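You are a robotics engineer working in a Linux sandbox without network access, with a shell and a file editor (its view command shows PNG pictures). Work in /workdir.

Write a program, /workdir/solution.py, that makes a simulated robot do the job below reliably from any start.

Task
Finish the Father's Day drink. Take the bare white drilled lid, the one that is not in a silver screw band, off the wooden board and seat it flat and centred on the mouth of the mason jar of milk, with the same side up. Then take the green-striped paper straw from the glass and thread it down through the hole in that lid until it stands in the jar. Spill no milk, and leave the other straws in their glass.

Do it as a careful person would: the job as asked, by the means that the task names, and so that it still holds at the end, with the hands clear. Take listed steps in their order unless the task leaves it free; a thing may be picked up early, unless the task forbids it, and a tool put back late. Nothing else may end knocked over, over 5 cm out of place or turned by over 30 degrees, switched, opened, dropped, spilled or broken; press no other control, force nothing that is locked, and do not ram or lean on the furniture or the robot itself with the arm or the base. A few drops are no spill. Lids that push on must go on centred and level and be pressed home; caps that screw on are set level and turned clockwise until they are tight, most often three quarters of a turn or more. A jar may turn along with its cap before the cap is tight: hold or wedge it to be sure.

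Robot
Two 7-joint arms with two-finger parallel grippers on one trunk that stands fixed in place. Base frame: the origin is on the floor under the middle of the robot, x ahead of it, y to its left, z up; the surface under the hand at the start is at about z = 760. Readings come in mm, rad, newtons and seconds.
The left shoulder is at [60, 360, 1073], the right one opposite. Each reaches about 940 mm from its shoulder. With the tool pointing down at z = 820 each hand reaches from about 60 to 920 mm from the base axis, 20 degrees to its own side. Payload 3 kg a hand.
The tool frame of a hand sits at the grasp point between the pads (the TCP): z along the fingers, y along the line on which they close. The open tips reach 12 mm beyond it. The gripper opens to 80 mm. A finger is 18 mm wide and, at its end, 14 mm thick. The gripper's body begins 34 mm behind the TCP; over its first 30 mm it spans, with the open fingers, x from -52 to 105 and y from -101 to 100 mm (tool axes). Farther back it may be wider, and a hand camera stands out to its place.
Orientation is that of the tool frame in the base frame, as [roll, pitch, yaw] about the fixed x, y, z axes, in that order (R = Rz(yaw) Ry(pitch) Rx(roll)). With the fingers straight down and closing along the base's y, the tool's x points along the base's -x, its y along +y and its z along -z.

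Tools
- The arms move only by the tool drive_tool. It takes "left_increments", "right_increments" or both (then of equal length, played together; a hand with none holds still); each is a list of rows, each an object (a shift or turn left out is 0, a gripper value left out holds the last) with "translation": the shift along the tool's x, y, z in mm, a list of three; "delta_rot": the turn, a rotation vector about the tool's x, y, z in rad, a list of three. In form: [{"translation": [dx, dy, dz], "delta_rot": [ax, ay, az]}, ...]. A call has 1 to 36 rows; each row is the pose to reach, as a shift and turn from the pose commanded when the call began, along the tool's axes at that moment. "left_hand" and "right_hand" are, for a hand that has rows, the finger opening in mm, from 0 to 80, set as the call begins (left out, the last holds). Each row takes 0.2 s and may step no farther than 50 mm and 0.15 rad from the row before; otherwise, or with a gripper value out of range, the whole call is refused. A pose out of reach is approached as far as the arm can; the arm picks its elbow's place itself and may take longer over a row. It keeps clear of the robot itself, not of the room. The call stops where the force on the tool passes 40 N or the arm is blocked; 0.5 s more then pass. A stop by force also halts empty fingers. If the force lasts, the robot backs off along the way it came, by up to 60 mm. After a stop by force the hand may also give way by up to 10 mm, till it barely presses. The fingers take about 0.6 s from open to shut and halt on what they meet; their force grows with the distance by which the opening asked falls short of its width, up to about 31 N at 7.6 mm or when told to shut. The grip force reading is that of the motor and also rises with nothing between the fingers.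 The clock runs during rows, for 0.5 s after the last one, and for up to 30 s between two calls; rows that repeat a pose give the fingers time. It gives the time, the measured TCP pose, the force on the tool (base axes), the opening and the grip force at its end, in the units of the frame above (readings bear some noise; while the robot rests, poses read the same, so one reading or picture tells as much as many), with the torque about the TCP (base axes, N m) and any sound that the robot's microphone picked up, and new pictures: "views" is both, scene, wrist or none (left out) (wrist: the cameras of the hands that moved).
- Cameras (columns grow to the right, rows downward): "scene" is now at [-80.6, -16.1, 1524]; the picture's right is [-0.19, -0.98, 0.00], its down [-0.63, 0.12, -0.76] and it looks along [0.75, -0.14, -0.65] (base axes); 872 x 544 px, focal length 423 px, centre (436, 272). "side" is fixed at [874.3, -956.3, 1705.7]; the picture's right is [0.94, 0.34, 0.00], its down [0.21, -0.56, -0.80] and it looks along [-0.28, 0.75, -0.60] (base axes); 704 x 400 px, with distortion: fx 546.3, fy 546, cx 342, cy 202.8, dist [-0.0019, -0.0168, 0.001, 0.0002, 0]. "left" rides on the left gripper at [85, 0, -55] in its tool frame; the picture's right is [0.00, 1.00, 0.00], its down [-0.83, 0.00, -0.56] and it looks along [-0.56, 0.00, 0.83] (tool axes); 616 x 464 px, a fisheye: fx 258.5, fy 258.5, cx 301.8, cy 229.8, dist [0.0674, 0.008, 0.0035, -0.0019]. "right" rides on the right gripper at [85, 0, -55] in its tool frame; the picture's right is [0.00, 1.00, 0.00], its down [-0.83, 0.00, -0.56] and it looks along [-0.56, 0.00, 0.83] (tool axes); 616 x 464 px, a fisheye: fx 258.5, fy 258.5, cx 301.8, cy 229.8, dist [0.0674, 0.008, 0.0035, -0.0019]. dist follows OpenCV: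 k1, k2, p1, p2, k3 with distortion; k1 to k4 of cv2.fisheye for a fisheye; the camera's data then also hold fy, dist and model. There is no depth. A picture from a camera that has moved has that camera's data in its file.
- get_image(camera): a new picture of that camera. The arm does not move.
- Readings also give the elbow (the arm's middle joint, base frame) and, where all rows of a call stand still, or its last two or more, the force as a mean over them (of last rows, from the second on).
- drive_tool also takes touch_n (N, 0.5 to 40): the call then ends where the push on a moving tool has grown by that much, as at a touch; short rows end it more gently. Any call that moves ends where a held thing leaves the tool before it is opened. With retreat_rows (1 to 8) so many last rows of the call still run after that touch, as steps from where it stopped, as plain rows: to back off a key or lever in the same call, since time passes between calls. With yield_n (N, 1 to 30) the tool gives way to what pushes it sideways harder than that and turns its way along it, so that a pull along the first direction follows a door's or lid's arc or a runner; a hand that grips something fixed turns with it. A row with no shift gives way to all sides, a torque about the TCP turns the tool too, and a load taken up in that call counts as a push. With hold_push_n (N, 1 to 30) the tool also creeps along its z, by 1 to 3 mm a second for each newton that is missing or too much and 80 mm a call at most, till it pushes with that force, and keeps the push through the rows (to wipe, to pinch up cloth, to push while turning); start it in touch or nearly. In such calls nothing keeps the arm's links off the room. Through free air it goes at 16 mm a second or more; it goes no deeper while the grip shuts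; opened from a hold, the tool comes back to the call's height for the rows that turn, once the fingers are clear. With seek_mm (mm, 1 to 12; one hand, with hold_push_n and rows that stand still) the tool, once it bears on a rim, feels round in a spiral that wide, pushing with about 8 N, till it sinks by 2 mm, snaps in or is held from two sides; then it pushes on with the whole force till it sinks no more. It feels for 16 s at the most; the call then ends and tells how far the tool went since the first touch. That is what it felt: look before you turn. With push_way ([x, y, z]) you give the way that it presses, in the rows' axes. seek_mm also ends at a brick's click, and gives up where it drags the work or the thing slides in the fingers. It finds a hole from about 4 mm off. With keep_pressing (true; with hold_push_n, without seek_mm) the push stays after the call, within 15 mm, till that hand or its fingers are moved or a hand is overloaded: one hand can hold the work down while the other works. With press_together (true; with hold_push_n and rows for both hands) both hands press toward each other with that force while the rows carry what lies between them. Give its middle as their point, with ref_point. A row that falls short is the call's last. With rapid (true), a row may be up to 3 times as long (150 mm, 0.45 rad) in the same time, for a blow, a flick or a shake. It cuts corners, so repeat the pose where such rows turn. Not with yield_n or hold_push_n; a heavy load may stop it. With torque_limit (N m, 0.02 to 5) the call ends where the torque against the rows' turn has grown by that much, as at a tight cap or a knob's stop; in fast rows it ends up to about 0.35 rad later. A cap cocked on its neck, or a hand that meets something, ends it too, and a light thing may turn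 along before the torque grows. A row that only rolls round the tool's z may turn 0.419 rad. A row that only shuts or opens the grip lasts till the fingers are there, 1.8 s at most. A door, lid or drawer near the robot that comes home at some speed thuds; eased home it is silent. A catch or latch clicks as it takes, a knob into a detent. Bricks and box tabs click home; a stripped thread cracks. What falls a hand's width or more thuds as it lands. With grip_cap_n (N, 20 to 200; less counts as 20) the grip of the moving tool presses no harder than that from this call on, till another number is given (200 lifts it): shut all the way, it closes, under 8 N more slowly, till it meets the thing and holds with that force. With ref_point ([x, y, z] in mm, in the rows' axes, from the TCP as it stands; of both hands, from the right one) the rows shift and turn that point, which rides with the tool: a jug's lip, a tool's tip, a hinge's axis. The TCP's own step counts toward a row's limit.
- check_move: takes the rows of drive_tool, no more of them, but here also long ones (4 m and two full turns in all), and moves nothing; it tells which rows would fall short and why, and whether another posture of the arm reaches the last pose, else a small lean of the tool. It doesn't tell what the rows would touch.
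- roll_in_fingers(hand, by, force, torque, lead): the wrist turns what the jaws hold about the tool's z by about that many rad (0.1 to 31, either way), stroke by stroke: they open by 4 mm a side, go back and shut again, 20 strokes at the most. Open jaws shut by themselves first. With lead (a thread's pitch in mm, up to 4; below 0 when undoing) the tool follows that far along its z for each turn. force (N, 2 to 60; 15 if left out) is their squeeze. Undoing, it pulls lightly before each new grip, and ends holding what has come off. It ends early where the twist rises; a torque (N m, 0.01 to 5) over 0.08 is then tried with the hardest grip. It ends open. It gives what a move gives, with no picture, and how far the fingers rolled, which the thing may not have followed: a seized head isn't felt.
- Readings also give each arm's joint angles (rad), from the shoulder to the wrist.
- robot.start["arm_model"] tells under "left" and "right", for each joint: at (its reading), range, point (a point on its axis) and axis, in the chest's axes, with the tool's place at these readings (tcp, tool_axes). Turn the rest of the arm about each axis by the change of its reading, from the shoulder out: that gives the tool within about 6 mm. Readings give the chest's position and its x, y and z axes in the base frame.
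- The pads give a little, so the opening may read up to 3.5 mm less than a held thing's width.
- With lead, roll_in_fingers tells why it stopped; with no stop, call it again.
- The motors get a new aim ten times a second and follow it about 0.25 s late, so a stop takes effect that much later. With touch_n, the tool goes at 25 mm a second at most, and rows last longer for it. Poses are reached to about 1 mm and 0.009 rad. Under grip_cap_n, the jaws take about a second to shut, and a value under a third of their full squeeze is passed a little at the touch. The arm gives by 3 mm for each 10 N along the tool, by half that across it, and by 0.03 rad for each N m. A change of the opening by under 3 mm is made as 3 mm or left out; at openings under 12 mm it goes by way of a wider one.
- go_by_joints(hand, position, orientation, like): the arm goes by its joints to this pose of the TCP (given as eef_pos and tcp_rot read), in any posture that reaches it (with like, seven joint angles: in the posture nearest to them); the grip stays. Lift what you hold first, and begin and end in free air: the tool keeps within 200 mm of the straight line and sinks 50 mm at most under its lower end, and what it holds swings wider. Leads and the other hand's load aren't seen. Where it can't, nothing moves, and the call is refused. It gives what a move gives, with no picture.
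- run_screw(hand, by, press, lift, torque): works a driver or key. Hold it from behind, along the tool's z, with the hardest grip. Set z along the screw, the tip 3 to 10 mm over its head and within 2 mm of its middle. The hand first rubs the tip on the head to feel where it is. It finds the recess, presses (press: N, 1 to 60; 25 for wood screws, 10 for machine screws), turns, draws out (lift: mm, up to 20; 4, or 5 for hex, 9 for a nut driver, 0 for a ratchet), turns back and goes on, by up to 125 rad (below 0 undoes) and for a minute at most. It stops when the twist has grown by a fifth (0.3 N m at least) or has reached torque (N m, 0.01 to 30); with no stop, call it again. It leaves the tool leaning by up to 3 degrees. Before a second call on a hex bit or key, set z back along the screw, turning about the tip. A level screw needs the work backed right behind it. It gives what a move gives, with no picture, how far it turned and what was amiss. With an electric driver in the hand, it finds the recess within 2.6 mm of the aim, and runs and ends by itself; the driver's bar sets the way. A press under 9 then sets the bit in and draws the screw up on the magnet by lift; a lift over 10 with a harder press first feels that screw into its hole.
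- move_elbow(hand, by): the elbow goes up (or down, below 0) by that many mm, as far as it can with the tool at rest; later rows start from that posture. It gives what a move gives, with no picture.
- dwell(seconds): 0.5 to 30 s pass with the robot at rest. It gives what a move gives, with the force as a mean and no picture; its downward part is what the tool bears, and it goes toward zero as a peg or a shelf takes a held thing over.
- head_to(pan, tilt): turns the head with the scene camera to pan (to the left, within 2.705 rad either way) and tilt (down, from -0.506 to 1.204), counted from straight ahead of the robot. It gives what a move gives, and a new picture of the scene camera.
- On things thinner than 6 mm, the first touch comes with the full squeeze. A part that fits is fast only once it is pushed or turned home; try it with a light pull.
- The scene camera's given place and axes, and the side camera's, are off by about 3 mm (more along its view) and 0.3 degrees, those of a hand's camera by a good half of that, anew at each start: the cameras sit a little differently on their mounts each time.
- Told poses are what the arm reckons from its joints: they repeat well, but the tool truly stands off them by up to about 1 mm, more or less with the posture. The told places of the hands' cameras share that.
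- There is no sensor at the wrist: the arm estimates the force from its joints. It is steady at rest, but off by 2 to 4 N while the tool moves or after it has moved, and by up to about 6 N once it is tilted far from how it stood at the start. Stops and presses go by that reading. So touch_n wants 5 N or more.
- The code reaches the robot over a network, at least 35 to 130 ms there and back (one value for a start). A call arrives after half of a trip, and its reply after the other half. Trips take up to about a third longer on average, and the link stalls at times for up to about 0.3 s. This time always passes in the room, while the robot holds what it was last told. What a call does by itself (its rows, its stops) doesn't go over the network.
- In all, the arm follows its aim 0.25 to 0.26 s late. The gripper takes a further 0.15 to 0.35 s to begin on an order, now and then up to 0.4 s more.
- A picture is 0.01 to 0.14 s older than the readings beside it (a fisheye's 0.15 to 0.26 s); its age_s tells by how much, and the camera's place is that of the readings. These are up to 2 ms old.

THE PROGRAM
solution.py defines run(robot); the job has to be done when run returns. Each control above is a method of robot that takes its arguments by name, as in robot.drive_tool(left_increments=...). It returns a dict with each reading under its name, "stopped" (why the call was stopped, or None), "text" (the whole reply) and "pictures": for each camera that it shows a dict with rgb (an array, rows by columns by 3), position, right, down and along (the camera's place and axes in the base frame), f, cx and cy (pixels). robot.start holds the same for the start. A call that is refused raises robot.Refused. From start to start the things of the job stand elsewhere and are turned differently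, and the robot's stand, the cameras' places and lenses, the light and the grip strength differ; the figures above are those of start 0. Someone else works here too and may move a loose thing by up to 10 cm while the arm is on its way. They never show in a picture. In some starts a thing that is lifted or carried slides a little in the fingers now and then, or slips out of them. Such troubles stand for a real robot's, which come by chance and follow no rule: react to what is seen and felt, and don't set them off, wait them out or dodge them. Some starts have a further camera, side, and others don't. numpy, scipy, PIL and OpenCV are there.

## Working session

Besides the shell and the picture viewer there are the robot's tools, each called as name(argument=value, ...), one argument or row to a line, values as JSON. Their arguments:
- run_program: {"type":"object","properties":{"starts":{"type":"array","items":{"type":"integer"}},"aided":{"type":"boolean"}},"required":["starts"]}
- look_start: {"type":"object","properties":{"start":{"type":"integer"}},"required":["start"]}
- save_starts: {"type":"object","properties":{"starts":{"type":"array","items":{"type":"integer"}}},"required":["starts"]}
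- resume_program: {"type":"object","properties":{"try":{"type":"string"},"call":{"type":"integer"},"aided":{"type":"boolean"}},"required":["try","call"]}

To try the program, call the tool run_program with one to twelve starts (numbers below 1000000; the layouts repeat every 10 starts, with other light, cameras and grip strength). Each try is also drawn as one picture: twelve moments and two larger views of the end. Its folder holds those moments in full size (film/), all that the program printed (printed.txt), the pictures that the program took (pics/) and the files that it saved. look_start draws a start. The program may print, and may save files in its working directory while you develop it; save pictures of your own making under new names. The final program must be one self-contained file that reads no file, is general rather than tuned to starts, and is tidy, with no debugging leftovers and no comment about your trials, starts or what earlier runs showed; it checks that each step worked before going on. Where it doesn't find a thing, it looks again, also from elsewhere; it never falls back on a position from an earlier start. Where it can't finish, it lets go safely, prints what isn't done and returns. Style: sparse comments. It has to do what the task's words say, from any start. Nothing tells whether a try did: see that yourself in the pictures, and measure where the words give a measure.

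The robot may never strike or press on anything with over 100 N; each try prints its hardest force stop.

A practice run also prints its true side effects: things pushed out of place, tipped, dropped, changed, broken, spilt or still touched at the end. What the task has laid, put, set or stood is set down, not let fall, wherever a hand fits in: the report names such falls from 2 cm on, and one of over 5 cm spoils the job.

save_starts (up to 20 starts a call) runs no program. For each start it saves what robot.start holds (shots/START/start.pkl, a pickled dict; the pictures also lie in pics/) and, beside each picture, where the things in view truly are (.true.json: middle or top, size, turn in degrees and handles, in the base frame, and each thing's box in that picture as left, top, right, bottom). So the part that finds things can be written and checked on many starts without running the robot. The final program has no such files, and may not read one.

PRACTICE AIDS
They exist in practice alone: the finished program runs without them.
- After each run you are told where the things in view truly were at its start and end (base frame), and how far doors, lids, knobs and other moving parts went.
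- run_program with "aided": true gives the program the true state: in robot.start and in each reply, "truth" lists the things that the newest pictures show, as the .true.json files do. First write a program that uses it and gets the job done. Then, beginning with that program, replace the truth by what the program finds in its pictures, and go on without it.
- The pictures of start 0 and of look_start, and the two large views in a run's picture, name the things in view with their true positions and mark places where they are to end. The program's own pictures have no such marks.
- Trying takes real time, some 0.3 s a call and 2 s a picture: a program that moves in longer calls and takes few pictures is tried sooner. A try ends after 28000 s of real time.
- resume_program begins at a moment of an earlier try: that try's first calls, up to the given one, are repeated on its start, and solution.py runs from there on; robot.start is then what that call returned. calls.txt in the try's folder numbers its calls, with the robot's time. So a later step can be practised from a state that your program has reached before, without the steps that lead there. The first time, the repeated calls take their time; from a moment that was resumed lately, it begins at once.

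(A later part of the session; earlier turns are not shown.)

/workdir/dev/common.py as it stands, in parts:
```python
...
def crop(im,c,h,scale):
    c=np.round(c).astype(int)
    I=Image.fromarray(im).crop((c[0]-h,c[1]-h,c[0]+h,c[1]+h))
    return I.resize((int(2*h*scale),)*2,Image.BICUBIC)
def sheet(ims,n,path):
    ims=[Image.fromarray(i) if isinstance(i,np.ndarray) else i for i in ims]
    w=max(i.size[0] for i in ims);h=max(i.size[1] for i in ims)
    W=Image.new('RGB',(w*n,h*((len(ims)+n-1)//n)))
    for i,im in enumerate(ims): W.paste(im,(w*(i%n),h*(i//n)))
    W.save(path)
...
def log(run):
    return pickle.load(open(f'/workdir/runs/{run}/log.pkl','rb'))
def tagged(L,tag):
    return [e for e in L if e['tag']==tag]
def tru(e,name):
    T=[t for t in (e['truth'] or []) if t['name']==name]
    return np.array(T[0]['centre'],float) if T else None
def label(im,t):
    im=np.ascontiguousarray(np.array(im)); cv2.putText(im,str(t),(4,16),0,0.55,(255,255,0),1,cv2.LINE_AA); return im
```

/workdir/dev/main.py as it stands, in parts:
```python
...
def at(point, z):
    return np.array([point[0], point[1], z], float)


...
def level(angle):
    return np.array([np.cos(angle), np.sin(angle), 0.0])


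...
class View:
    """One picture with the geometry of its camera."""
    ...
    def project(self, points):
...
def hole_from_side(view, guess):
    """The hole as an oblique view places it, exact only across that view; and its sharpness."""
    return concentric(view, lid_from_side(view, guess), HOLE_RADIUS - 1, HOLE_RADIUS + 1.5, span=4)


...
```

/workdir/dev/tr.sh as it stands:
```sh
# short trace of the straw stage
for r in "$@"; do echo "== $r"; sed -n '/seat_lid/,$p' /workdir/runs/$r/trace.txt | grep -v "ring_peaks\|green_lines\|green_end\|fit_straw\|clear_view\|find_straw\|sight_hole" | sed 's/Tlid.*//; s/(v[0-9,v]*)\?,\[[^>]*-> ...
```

```bash
cd /workdir; bash dev/tr.sh 035_start21 035_start28 035_start29 035_start24
```

```text
== 035_start21
 97.0 seat_lid: () -> None 
 114.7 concentric -> ([ 608.3 -231.6 882. ],0.88) 
 120.0 concentric -> ([ 605.2 -234.6 882. ],0.88) 
 128.1 grip_straw: () -> True Tstraw=[954.0, -176.0, 859.0]/25
 128.1 pick_straw: (,[ 915.2 -192.9 949. ],[ 0.392 0.125 -0.912]) -> True Tstraw=[954.0, -176.0, 859.0]/25
 133.8 sight_straw: () -> ([ 612.1 -235.7 899.3],[ 0.007 0.015 -1. ],v27) Tstraw=[608.0, -232.0, 1004.0]/1
 135.0 sight_straw: () -> ([ 608.7 -238.1 895.2],[ 0.003 -0.005 -1. ],v29) Tstraw=[605.0, -232.0, 1000.0]/0
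 137.5 pattern_shift (A,A) -> 8.25 
 139.4 probe_hole: (,[ 605.1 -235.5 1076. ],A,v29) -> False 
 139.4 sight_straw: () -> ([ 606.9 -237.6 919.6],[-0.005 -0.006 -1. ],v32) Tstraw=[604.0, -232.0, 1024.0]/1
 142.6 pattern_shift (A,A) -> 1.25 
 144.2 probe_hole: (,[ 605.4 -236.1 1064.5],A,v32) -> False 
 144.2 sight_straw: () -> ([ 607.2 -237.4 907.7],[-0.005 0.001 -1. ],v35) Tstraw=[605.0, -232.0, 1012.0]/1
 147.0 pattern_shift (A,A) -> 0.50 
 149.3 pattern_shift (A,A) -> 0.50 
 149.3 probe_hole: (,[ 605.2 -235.3 1065. ],A,v35) -> True 
 149.3 feed_straw: () -> 172.01 Tstraw=[606.0, -231.0, 975.0]/0
 159.4 thread_straw: () -> None Tstraw=[605.0, -231.0, 863.0]/0
== 035_start28
 55.1 seat_lid: () -> None 
 76.8 concentric -> ([455.4 -60.6 882. ],0.90) 
 82.3 concentric -> ([455.9 -58.5 882. ],0.96) 
 115.3 grip_straw: () -> True Tstraw=[853.0, -176.0, 858.0]/26
 115.3 pick_straw: (,[ 813.2 -190.6 947.9],[ 0.406 0.135 -0.904]) -> True Tstraw=[853.0, -176.0, 858.0]/26
 119.9 sight_straw: () -> ([456.2 -45.8 903. ],[ 0.003 0.06 -0.998],v21) Tstraw=[456.0, -54.0, 1005.0]/4
 121.1 sight_straw: () -> ([455.8 -57.7 895.3],[-0.002 0.002 -1. ],v23) Tstraw=[456.0, -60.0, 998.0]/1
 123.5 STOP stopped in row 8 (right hand): the force on the tool changed by as muc
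 123.5 short right [ 455.7 -58.1 1049. ] at [ 456.1 -57.6 1055.2] F [-0.4, -1.4, 1.3] call 78
 125.1 probe_hole: (,[ 455.7 -58.1 1072. ],A,v23) -> False 
 125.1 sight_straw: () -> ([455.1 -56.7 913.5],[-0.001 0.003 -1. ],v25) Tstraw=[456.0, -59.0, 1016.0]/1
 127.0 STOP stopped in row 5 (right hand): the force on the tool changed by as muc
 127.0 short right [ 456.3 -58.6 1049. ] at [ 455.8 -57.9 1074.7] F [0.5, -1.2, 0.7] call 82
 128.0 probe_hole: (,[ 456.3 -58.6 1066.6],A,v25) -> False 
 128.0 sight_straw: () -> ([455.4 -57.2 908. ],[-0.001 0.003 -1. ],v27) Tstraw=[456.0, -60.0, 1010.0]/1
 130.8 pattern_shift (A,A) -> -4.00 
 132.5 probe_hole: (,[ 456. -57.4 1066.5],A,v27) -> False 
 132.5 sight_straw: () -> ([456.1 -56.4 911.4],[-0.002 0.005 -1. ],v30) Tstraw=[456.0, -59.0, 1014.0]/1
 135.4 pattern_shift (A,A) -> -0.50 
 137.7 STOP stopped in row 8 (right hand): the force on the tool changed by as muc
 137.7 short right [ 455.8 -58.8 1043. ] at [ 456.5 -58.5 1045.7] F [1.4, -1.1, 3.9] call 93
 139.3 probe_hole: (,[ 455.8 -58.8 1063. ],A,v30) -> False 
 139.3 sight_straw: () -> ([455.7 -60.4 909.4],[-0.004 -0.008 -1. ],v33) Tstraw=[456.0, -61.0, 1012.0]/1
 141.9 pattern_shift (A,A) -> 0.50 
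 144.1 pattern_shift (A,A) -> 0.50 
 144.1 probe_hole: (,[ 456.2 -57.5 1061. ],A,v33) -> True 
 144.1 feed_straw: () -> 167.99 Tstraw=[456.0, -60.0, 977.0]/1
 154.3 thread_straw: () -> None Tstraw=[456.0, -59.0, 863.0]/0
 156.0 short left [ 430. 420. 1140.] at [ 399.1 253.5 1065.3] F [-0.2, -1.5, -1.5] call 105
== 035_start29
 57.1 seat_lid: () -> None 
 78.3 concentric -> ([680.3 -80.1 882. ],0.81) 
 84.3 concentric -> ([679. -77.2 882. ],0.87) 
 116.2 grip_straw: () -> True Tstraw=[953.0, -226.0, 858.0]/26
 116.2 pick_straw: (,[ 916.2 -236.5 940.7],[ 0.402 0.13 -0.906]) -> True Tstraw=[953.0, -226.0, 858.0]/26
 120.4 sight_straw: () -> ([680.3 -74.1 911.7],[ 0.004 0.063 -0.998],v21) Tstraw=[680.0, -80.0, 1015.0]/3
 122.2 sight_straw: () -> ([681.1 -78.5 894.8],[ 0.003 -0.004 -1. ],v23) Tstraw=[681.0, -78.0, 999.0]/0
 124.6 pattern_shift (A,A) -> 0.00 
 126.7 pattern_shift (A,A) -> -0.25 
 126.7 probe_hole: (,[ 680.3 -73.2 1062.7],A,v23) -> True 
 126.7 feed_straw: () -> 169.69 Tstraw=[680.0, -78.0, 977.0]/0
 136.9 thread_straw: () -> None Tstraw=[679.0, -78.0, 863.0]/0
== 035_start24
 55.6 seat_lid: () -> None 
 76.8 concentric -> ([ 530.4 -174.6 882. ],0.81) 
 83.5 concentric -> ([ 526.7 -180.2 882. ],0.86) 
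 136.1 grip_straw: () -> True Tstraw=[855.0, -176.0, 858.0]/26
 136.1 pick_straw: (,[ 815.6 -192.2 949.5],[ 0.398 0.132 -0.908]) -> True Tstraw=[855.0, -176.0, 858.0]/26
 140.3 sight_straw: () -> ([ 535.6 -180.9 897.1],[ 0.01 0.074 -0.997],v21) Tstraw=[531.0, -181.0, 1001.0]/4
 143.8 concentric -> ([ 530.2 -174.3 882. ],0.86) 
 147.1 concentric -> ([ 526.6 -180.2 882. ],0.91) 
 147.1 sight_straw: () -> ([ 534.7 -181.8 912. ],[ 0.004 0.071 -0.997],v25) Tstraw=[530.0, -181.0, 1015.0]/4
 150.4 concentric -> ([ 530.1 -174.4 882. ],0.88) 
 153.7 concentric -> ([ 526.8 -180.5 882. ],0.79) 
 153.7 sight_straw: () -> ([ 535.2 -182.7 905. ],[ 0.005 0.068 -0.998],v29) Tstraw=[530.0, -182.0, 1008.0]/4
 157.1 concentric -> ([ 529.9 -174.3 882. ],0.87) 
 160.3 concentric -> ([ 527.1 -179.6 882. ],0.86) 
 160.3 sight_straw: () -> ([ 535.1 -181.9 901.5],[ 0.007 0.067 -0.998],v33) Tstraw=[530.0, -182.0, 1005.0]/4
 161.7 sight_straw: () -> ([ 530.2 -181.4 895.3],[ 0. 0.01 -1. ],v35) Tstraw=[526.0, -175.0, 1000.0]/1
 165.1 pattern_shift (A,A) -> -0.25 
 167.2 pattern_shift (A,A) -> 0.00 
 167.2 probe_hole: (,[ 526.3 -171.5 1091.2],A,v35) -> True 
 167.2 feed_straw: () -> 198.19 Tstraw=[525.0, -176.0, 950.0]/1
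 176.3 thread_straw: () -> None Tstraw=[526.0, -175.0, 863.0]/0
```

```bash
cd /workdir; ls dev/*_*.py runs | tail -12; awk '$2>133 && $2<137' runs/035_start21/calls.txt; echo; awk '$2>119 && $2<123' runs/035_start28/calls.txt; grep -n "sight_hole\|clear_view" runs/035_start21/trace.txt runs/035_start28/trace.txt | cut -c1-60,330-460
```

```text
031_start2
031_start21
031_start25
032_start25
033_start21
033_start25
033_start28
034_start25
035_start21
035_start24
035_start28
035_start29
72 133.8 s drive_tool
73 133.9 s get_image
74 133.9 s get_image
75 135.0 s drive_tool
76 135.0 s get_image
77 135.1 s get_image

72 119.9 s drive_tool
73 120.0 s get_image
74 120.1 s get_image
75 121.1 s drive_tool
76 121.2 s get_image
77 121.3 s get_image
runs/035_start21/trace.txt:58: 114.7 clear_view: (,right,(([
runs/035_start21/trace.txt:61: 120.0 clear_view: (,left,(([ 
runs/035_start21/trace.txt:62: 120.0 sight_hole: () -> None 
runs/035_start28/trace.txt:41:  76.8 clear_view: (,right,(([
runs/035_start28/trace.txt:44:  82.3 clear_view: (,left,(([ 
runs/035_start28/trace.txt:45:  82.3 sight_hole: () -> None 
```

```bash
cd /workdir; cat > /tmp/s.py <<'E'
import sys,time; sys.path.insert(0,'dev')
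from common import *
from main import *
ims=[]
for run in ('035_start21','035_start28','035_start29'):
  L=log(run); E=tagged(L,'clear_view')[:2]+tagged(L,'sight_straw')[2:4]+tagged(L,'probe_hole')[:1]
  for e in E:
    v=View(e['pic']); g=at(tru(e,'drilled jar lid'),882); h,s=hole_from_side(v,g) if e['tag']=='clear_view' else (g,0)
    c=np.round(project(e['pic'],h)); im=np.array(crop(e['pic']['rgb'],c,18,9))
    if s:
        for a in np.arange(0,6.28,0.4):
            p=(project(e['pic'],h+4*level(a))-c+18.5)*9; cv2.circle(im,tuple(int(x) for x in p),1,(255,0,0),-1)
    ims.append(label(im,run[-2:]+e['tag']))
sheet(ims,5,'/tmp/a.png')
E
python3 /tmp/s.py
```

```text
(no output)
```

View /tmp/a.png

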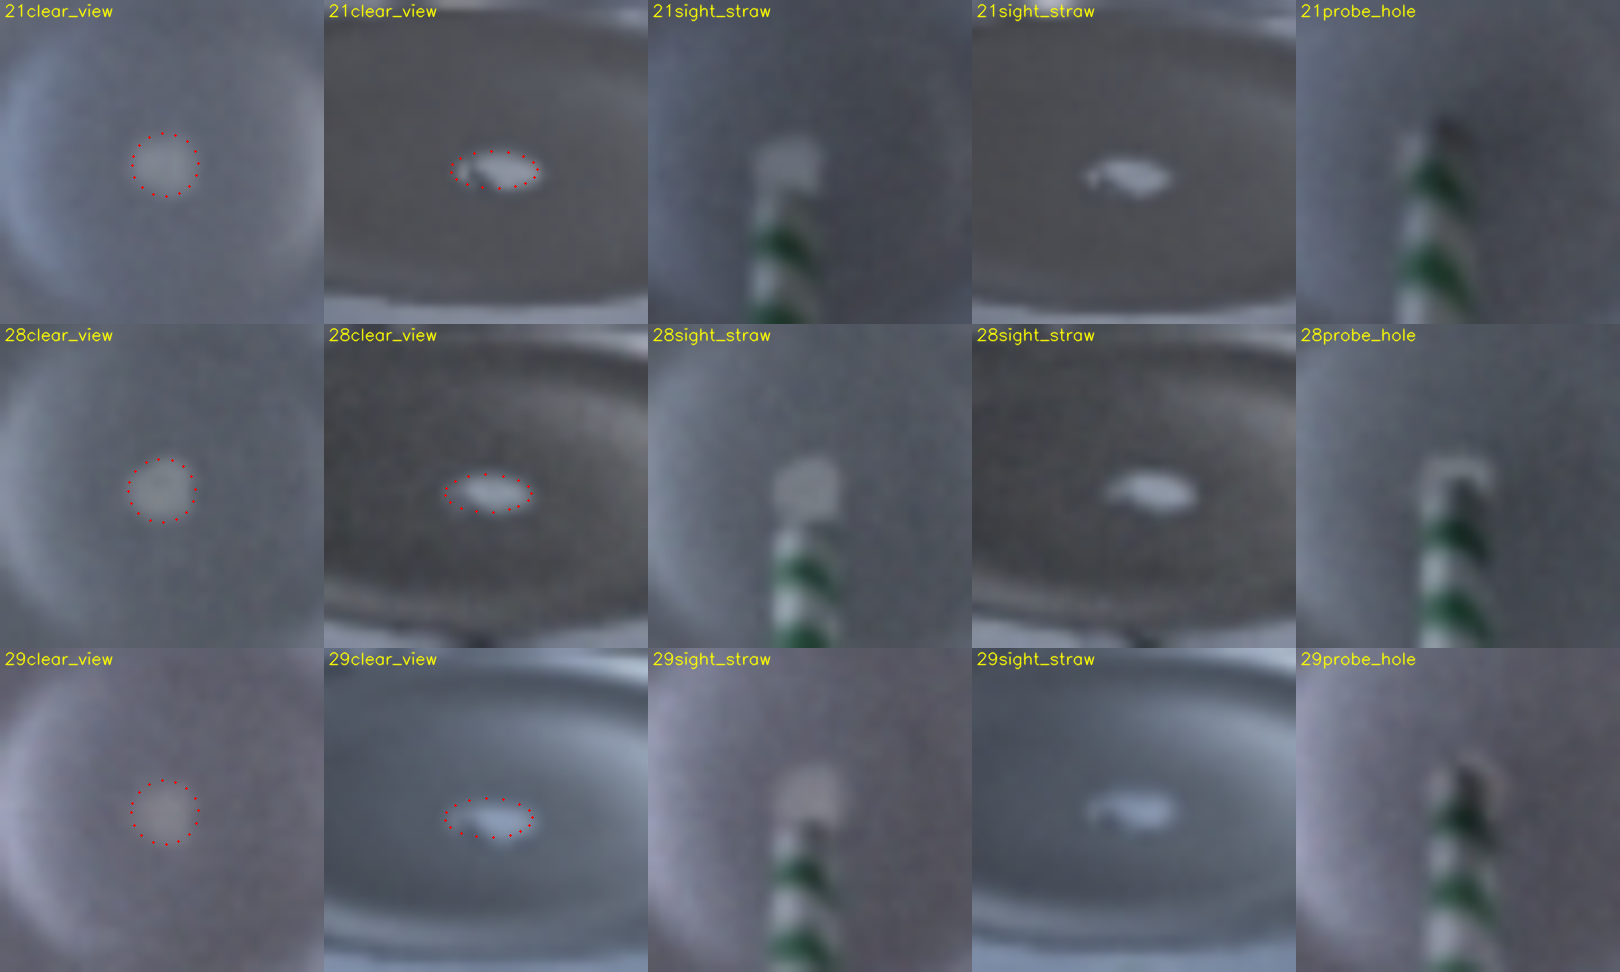

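```bash
cd /workdir && cat dev/a_base.py && cat dev/build.sh
```

```text
"""Seats the drilled lid on the mason jar and threads the green-striped straw through its hole."""
from functools import cached_property

import cv2
import numpy as np
from scipy import ndimage, optimize
from scipy.spatial.transform import Rotation

# Lengths are in mm, angles in rad.
TABLE = 760.0
BOARD = TABLE + 33
MILK, NECK, MOUTH = TABLE + 70, TABLE + 108, TABLE + 120
JAR_FLOOR = TABLE + 5
LID_RADIUS, LID_MIDDLE, HOLE_RADIUS = 34.0, 2.0, 4.0
STRAW_LENGTH, STRAW_RADIUS, STRIPE_PITCH = 197.0, 3.0, 20.0
WORKTOP = (300, -520), (900, 480)

UP = np.array([0.0, 0.0, 1.0])
CAMERA = np.array([85.0, 0.0, -55.0])
FINGERTIP, PALM = 12.0, 34.0
REACH = 780.0
CLEAR = TABLE + 270


class Failed(Exception):
    pass


def unit(v):
    return np.asarray(v, float) / np.linalg.norm(v)


def at(point, z):
    return np.array([point[0], point[1], z], float)


def apart(a, b):
    return np.hypot(a[0] - b[0], a[1] - b[1])


def heading(v):
    return np.arctan2(v[1], v[0])


def level(angle):
    return np.array([np.cos(angle), np.sin(angle), 0.0])


def turn(vector):
    return Rotation.from_rotvec(vector).as_matrix()


def swing(a, b):
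    """The shortest rotation vector that takes the direction a to b."""
    axis = np.cross(a, b)
    sine = np.linalg.norm(axis)
    return axis * np.arctan2(sine, np.dot(a, b)) / max(sine, 1e-9)


def down(yaw=0.0, lean=0.0):
    """Fingers down with the camera opposite to the heading yaw, leaning towards that heading."""
    return turn(yaw * UP) @ turn([0, -lean, 0]) @ np.diag([-1.0, 1.0, -1.0])


class View:
    """One picture with the geometry of its camera."""

    def __init__(self, picture):
        self.eye = np.array(picture['position'], float)
        self.axes = np.array([picture[k] for k in ('right', 'down', 'along')], float)
        self.focal = np.array([picture['f'], picture.get('fy', picture['f'])])
        self.middle = np.array([picture['cx'], picture['cy']])
        self.lens = [*picture['dist'][::-1], 1.0] if picture.get('model') == 'fisheye' else None
        self.log = np.log(picture['rgb'].astype(np.float32) + 12)
        self.grey = cv2.GaussianBlur(self.log.mean(-1), (0, 0), 0.6)

    @cached_property
    def green(self):
        """How green each pixel is against the picture's own white, from 0 to 1."""
        colour = cv2.GaussianBlur(self.log, (0, 0), 0.6)
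        some = colour[::4, ::4].reshape(-1, 3)
        colour = colour - np.median(some[some.mean(-1) >= np.median(some.mean(-1))], 0)
        return np.clip((colour[..., 1] - np.maximum(colour[..., 0], colour[..., 2]) - 0.04) / 0.2, 0, 1)

    def project(self, points):
        p = (points - self.eye) @ self.axes.T
        if self.lens is None:
            return self.middle + self.focal * p[..., :2] / np.maximum(p[..., 2:], 1e-3)
        r = np.maximum(np.hypot(p[..., 0], p[..., 1]), 1e-9)
        angle = np.arctan2(r, p[..., 2])
        bent = angle * np.polyval(self.lens, np.minimum(angle, 1.5) ** 2)
        return self.middle + self.focal * p[..., :2] * (bent / r)[..., None]

    def sample(self, points, image=None):
        pixels = np.moveaxis(self.project(points), -1, 0)[::-1]
        return ndimage.map_coordinates(self.grey if image is None else image, pixels, order=1, mode='nearest')


class Hand:
    def __init__(self, robot, side):
        self.robot, self.side = robot, side
        self.outward = 1 if side == 'left' else -1
        self.shoulder = np.array([60.0, 360.0 * self.outward, 1073.0])
        self.home = np.array([430.0, 420.0 * self.outward, TABLE + 380])
        self.read(robot.start)
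        self.aim = self.pos, self.rot

    def read(self, reply):
        self.pos = np.array(reply[self.side + '_eef_pos'], float)
        self.rot = Rotation.from_euler('xyz', reply[self.side + '_tcp_rot']).as_matrix()
        self.opening = reply[self.side + '_opening']
        self.squeeze = reply[self.side + '_grip_force']

    def bearing(self, point):
        return heading(point - self.shoulder)

    def reaches(self, point):
        return apart(point, self.shoulder) < REACH

    def wrist(self, pos, rot):
        """Lean and yaw of an orientation, the yaw on the branch that the last joint can follow."""
        lean = swing(-UP, rot[:, 2])
        middle = self.bearing(pos) - 0.78 * self.outward
        yaw = heading(-(turn(-lean) @ rot)[:, 0])
        return lean, middle + (yaw - middle + np.pi) % (2 * np.pi) - np.pi

    def drive(self, rows, opening=None, **options):
        options[self.side + '_increments'] = rows
        if opening is not None:
            options[self.side + '_hand'] = float(opening)
        reply = self.robot.drive_tool(**options)
        self.read(reply)
        return not reply['stopped']

    def travel(self, legs, opening=None, **options):
        """Goes through (position, orientation, step) legs; tells whether the last pose was reached."""
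        poses = [self.aim]
        for pos, rot, step in legs:
            start, start_rot = poses[-1]
            (lean0, yaw0), (lean1, yaw1) = self.wrist(start, start_rot), self.wrist(pos, rot)
            angle = np.linalg.norm(lean1 - lean0) + abs(yaw1 - yaw0)
            count = int(max(np.linalg.norm(pos - start) / step, angle / 0.14)) + 1
            for k in np.arange(1, count + 1) / count:
                poses.append((start + k * (pos - start),
                              turn(lean0 + k * (lean1 - lean0)) @ down(yaw0 + k * (yaw1 - yaw0))))
        for first in range(1, len(poses), 35):
            part = poses[first:first + 35]
            origin, axes = self.aim
            rows = [{'translation': (axes.T @ (pos - origin)).tolist(),
                     'delta_rot': Rotation.from_matrix(axes.T @ rot).as_rotvec().tolist()} for pos, rot in part]
            free = self.drive(rows + rows[-1:], opening, **options)
            pos, rot = part[-1]
            shift, twist = self.pos - pos, Rotation.from_matrix(rot.T @ self.rot).as_rotvec()
            miss = max(np.linalg.norm(shift), 100 * np.linalg.norm(twist))
            # Rows count from the commanded pose; the readings scatter round it, so they only nudge its estimate.
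            trust = 0.25 if free and miss < 1.5 else 1.0
            self.aim = pos + trust * shift, rot @ turn(trust * twist)
            if not free or miss > 6:
                return False
        return True

    def move(self, pos, rot=None, step=40.0, opening=None, **options):
        return self.travel([(pos, self.aim[1] if rot is None else rot, step)], opening, **options)

    def fly(self, pos, rot, opening=None):
        """Goes to a pose over the top of everything on the table."""
        here, now = self.aim
        legs = [(at(here, CLEAR), now, 40.0)] if here[2] < CLEAR - 1 and apart(here, pos) > 20 else []
        if pos[2] < CLEAR - 1 and apart(here, pos) > 20:
            legs.append((at(pos, CLEAR), rot, 45.0))
        return self.travel(legs + [(pos, rot, 45.0)], opening)

    def park(self):
        if np.linalg.norm(self.pos - self.home) > 10 and not self.fly(self.home, down()) and self.pos[2] > CLEAR + 30:
            self.read(self.robot.go_by_joints(hand=self.side, position=self.home.tolist(), orientation=[np.pi, 0, np.pi]))
            self.aim = self.pos, self.rot

    def grip(self, opening, rows=2):
        self.drive([{}] * rows, opening)

    def look(self):
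        return View(self.robot.get_image(camera=self.side)['pictures'][self.side])
cd /workdir; cat dev/a_*.py dev/b_*.py $(ls dev/c_*.py 2>/dev/null) dev/d_*.py > dev/main.py
if [ "$1" = final ]; then cp dev/main.py solution.py; else cat dev/main.py $1 dev/z_dbg.py > solution.py; fi
python3 -c "import ast;ast.parse(open('/workdir/solution.py').read())"; wc -l dev/main.py
```

```bash
cd /workdir && cat dev/b_rings.py dev/c_straw.py
```

```text
def grid(low, high, cell, z):
    x, y = np.meshgrid(np.arange(low[0], high[0], cell), np.arange(low[1], high[1], cell), indexing='ij')
    return np.stack([x, y, np.full_like(x, z)], -1)


def around(point, half):
    return point[:2] - half, point[:2] + half


def ring_map(plan, radius, cell, faint):
    """For each cell of a plan view, how well the edges at this radius run round it."""
    gx, gy = np.gradient(cv2.GaussianBlur(plan, (0, 0), 0.7), cell)
    strength = gx * gx + gy * gy + faint * faint
    half = int(radius / cell + 4)
    x, y = np.mgrid[-half:half + 1, -half:half + 1] * cell
    weight = np.exp(-0.5 * ((np.hypot(x, y) - radius) / (0.7 * cell)) ** 2)
    weight = weight / weight.sum() * np.exp(2j * np.arctan2(y, x))
    return (cv2.filter2D((gx * gx - gy * gy) / strength, -1, weight.real.astype(np.float32))
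            + cv2.filter2D(2 * gx * gy / strength, -1, weight.imag.astype(np.float32)))


def ring_peaks(views, area, rings, count=1, cell=1.5):
    """The best centres in an area for a set of (height, radius, faint edge, weight) rings, with scores."""
    score = 0
    for z, radius, faint, weight in rings:
        points = grid(*area, cell, z)
        for view in views:
            score = score + weight / len(views) * ring_map(view.sample(points), radius, cell, faint)
    peaks = []
    for _ in range(count):
        best = np.unravel_index(score.argmax(), score.shape)
        peaks.append((score[best], points[best]))
        score[np.linalg.norm(points - points[best], axis=-1) < 40] = -1
    return peaks


def lid_rings(z):
    return [(z + 1, LID_RADIUS - 0.5, 0.012, 1.0), (z, HOLE_RADIUS, 0.03, 0.5)]


JAR_AFAR = [(MILK, 35.0, 0.004, 1.0), (MOUTH - 1, 30.5, 0.004, 1.0)]
JAR_ABOVE = [(NECK, 27.5, 0.012, 1.0)]


def concentric(view, guess, inner, outer, span=3.0):
    """The centre near a guess round which the edges between two radii are sharpest, and that sharpness."""
    angles = np.linspace(0, 2 * np.pi, 72, endpoint=False)
    radii = np.arange(inner, outer, 0.3)
    spokes = np.stack([np.cos(angles), np.sin(angles), 0 * angles], -1)[:, None] * radii[:, None]

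    def blur(shift):
        slope = np.gradient(view.sample(guess + [*shift, 0] + spokes), 0.3, axis=1)
        return -np.mean(np.mean(slope / np.hypot(slope, 0.02), 0) ** 2)

    steps = np.arange(-span, span + 0.1)
    start = np.array(min(((x, y) for x in steps for y in steps), key=blur))
    fit = optimize.minimize(blur, start, method='Nelder-Mead', options={
        'xatol': 0.02, 'fatol': 1e-4, 'initial_simplex': start + [[0, 0], [0.5, 0], [0, 0.5]]})
    return guess + [*fit.x, 0], -fit.fun


def jar_from_above(view, guess):
    score, centre = ring_peaks([view], around(guess, 70), JAR_ABOVE, cell=1.0)[0]
    centre, sharpness = concentric(view, centre, 24, 34)
    return centre if score > 0.5 and sharpness > 0.15 else None


def lid_from_above(view, guess):
    score, centre = ring_peaks([view], around(guess, 70), lid_rings(guess[2]), cell=1.0)[0]
    centre, sharpness = concentric(view, centre, HOLE_RADIUS - 1, HOLE_RADIUS + 1.5)
    return centre if score > 0.6 and sharpness > 0.3 else None


def jar_shift(before, after, jar):
    """How far the jar's body seems to have moved between two pictures from about the same place."""
    def detail(view, half):
        plan = view.sample(grid(*around(jar, half), 0.5, TABLE))
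        return cv2.GaussianBlur(plan, (0, 0), 1.5) - cv2.GaussianBlur(plan, (0, 0), 6)

    match = cv2.matchTemplate(detail(after, 58), detail(before, 48), cv2.TM_CCOEFF_NORMED)
    best = np.array(np.unravel_index(match.argmax(), match.shape))
    return 0.5 * np.linalg.norm(best - (np.array(match.shape) - 1) / 2) if match.max() > 0.5 else np.inf


def green_lines(views, area):
    """The upper end and direction of the long things that are green in all views, the longest first."""
    cell, ground = 4.0, grid(*area, 4.0, TABLE)
    points = ground[:, :, None] + np.arange(0, 230, cell)[:, None] * UP
    green = np.ones(points.shape[:3], bool)
    for view in views:
        mask = cv2.dilate(cv2.GaussianBlur(view.green, (0, 0), 0.7), np.ones((7, 7), np.uint8))
        mask[[0, -1]] = mask[:, [0, -1]] = 0
        green[green] = view.sample(points[green], mask) > 0.05
    labels, count = ndimage.label(ndimage.binary_dilation(green, iterations=2))
    lines = []
    for label in range(1, count + 1):
        cloud = points[green & (labels == label)]
        if len(cloud) > 30:
            middle = cloud.mean(0)
            axis = np.linalg.svd(cloud - middle, full_matrices=False)[2][0]
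            axis *= -np.sign(axis[2]) or 1
            along = (cloud - middle) @ axis
            seen = np.ptp(along) * max(np.linalg.norm(np.cross(axis, unit(middle - view.eye))) for view in views)
            lines.append((seen, middle + along.min() * axis, axis))
    return [(end, axis) for seen, end, axis in sorted(lines, key=lambda line: -line[0]) if seen > 55]


def stripes(view, point, axis, along, across):
    """The green in a strip that faces the camera, with rows along a line; and the strip's sideways direction."""
    side = unit(np.cross(axis, point - view.eye))
    return view.sample(point + along[:, None, None] * axis + across[:, None] * side, view.green), side


def fit_straw(views, point, axis, first, last):
    """Moves a line onto the middle of the straw, using its stretch from first to last; None if it is not there."""
    along = np.arange(first, last, 1.0)
    for half in (14, 8, 6, 5):
        across = np.arange(-half, half + 0.1, 0.25)
        plane = np.linalg.svd(axis[None])[2][1:]
        rows, values = [0.02 * np.diag([1, 1, 50, 50])], [np.zeros(4)]
        for view in views:
            strip, side = stripes(view, point, axis, along, across)
            outline = np.minimum(ndimage.maximum_filter1d(strip, int(STRIPE_PITCH) + 1, axis=0) / 0.7, 1)
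            width = 0.25 * outline.sum(1)
            seen = ndimage.binary_erosion((width > 2.5) & (width < 11), iterations=8)
            if seen.sum() < 20:
                continue
            normal = plane @ side
            rows.append(np.hstack([np.tile(normal, (seen.sum(), 1)), along[seen, None] * normal]))
            values.append(outline[seen] @ across / outline[seen].sum(1))
        if len(rows) - 1 < min(len(views), 2):
            return None
        step = np.linalg.lstsq(np.vstack(rows), np.concatenate(values), rcond=None)[0]
        point, axis = point + step[:2] @ plane, unit(axis + step[2:] @ plane)
    return point, axis


def green_end(view, point, axis, inside):
    """Where the stripes stop along the axis; up to 8 mm short of the end if the last stripe faces away."""
    along = inside + np.arange(0, 260, 0.5)
    strip, _ = stripes(view, point, axis, along, np.arange(-3, 3.1, 0.5))
    marked = np.concatenate([[inside], along[strip.max(1) > 0.3], [np.inf]])
    return marked[np.argmax(np.diff(marked) > STRIPE_PITCH)]


def stripe_pattern(view, point, axis):
    strip, _ = stripes(view, point, axis, np.arange(10, 90, 0.25), np.arange(-2, 2.1, 0.5))
    return strip.mean(1)


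def pattern_shift(before, after):
    """How far the stripes have slid along the axis, within half a pitch."""
    match = cv2.matchTemplate(after[None], before[None, 40:-40], cv2.TM_CCOEFF_NORMED)[0]
    return 0.25 * (match.argmax() - 40) if match.max() > 0.6 else np.inf


def lid_from_side(view, guess):
    return ring_peaks([view], around(guess, 150), lid_rings(guess[2]))[0][1]


def hole_from_side(view, guess):
    """The hole as an oblique view places it, exact only across that view; and its sharpness."""
    return concentric(view, lid_from_side(view, guess), HOLE_RADIUS - 1, HOLE_RADIUS + 1.5, span=4)
```

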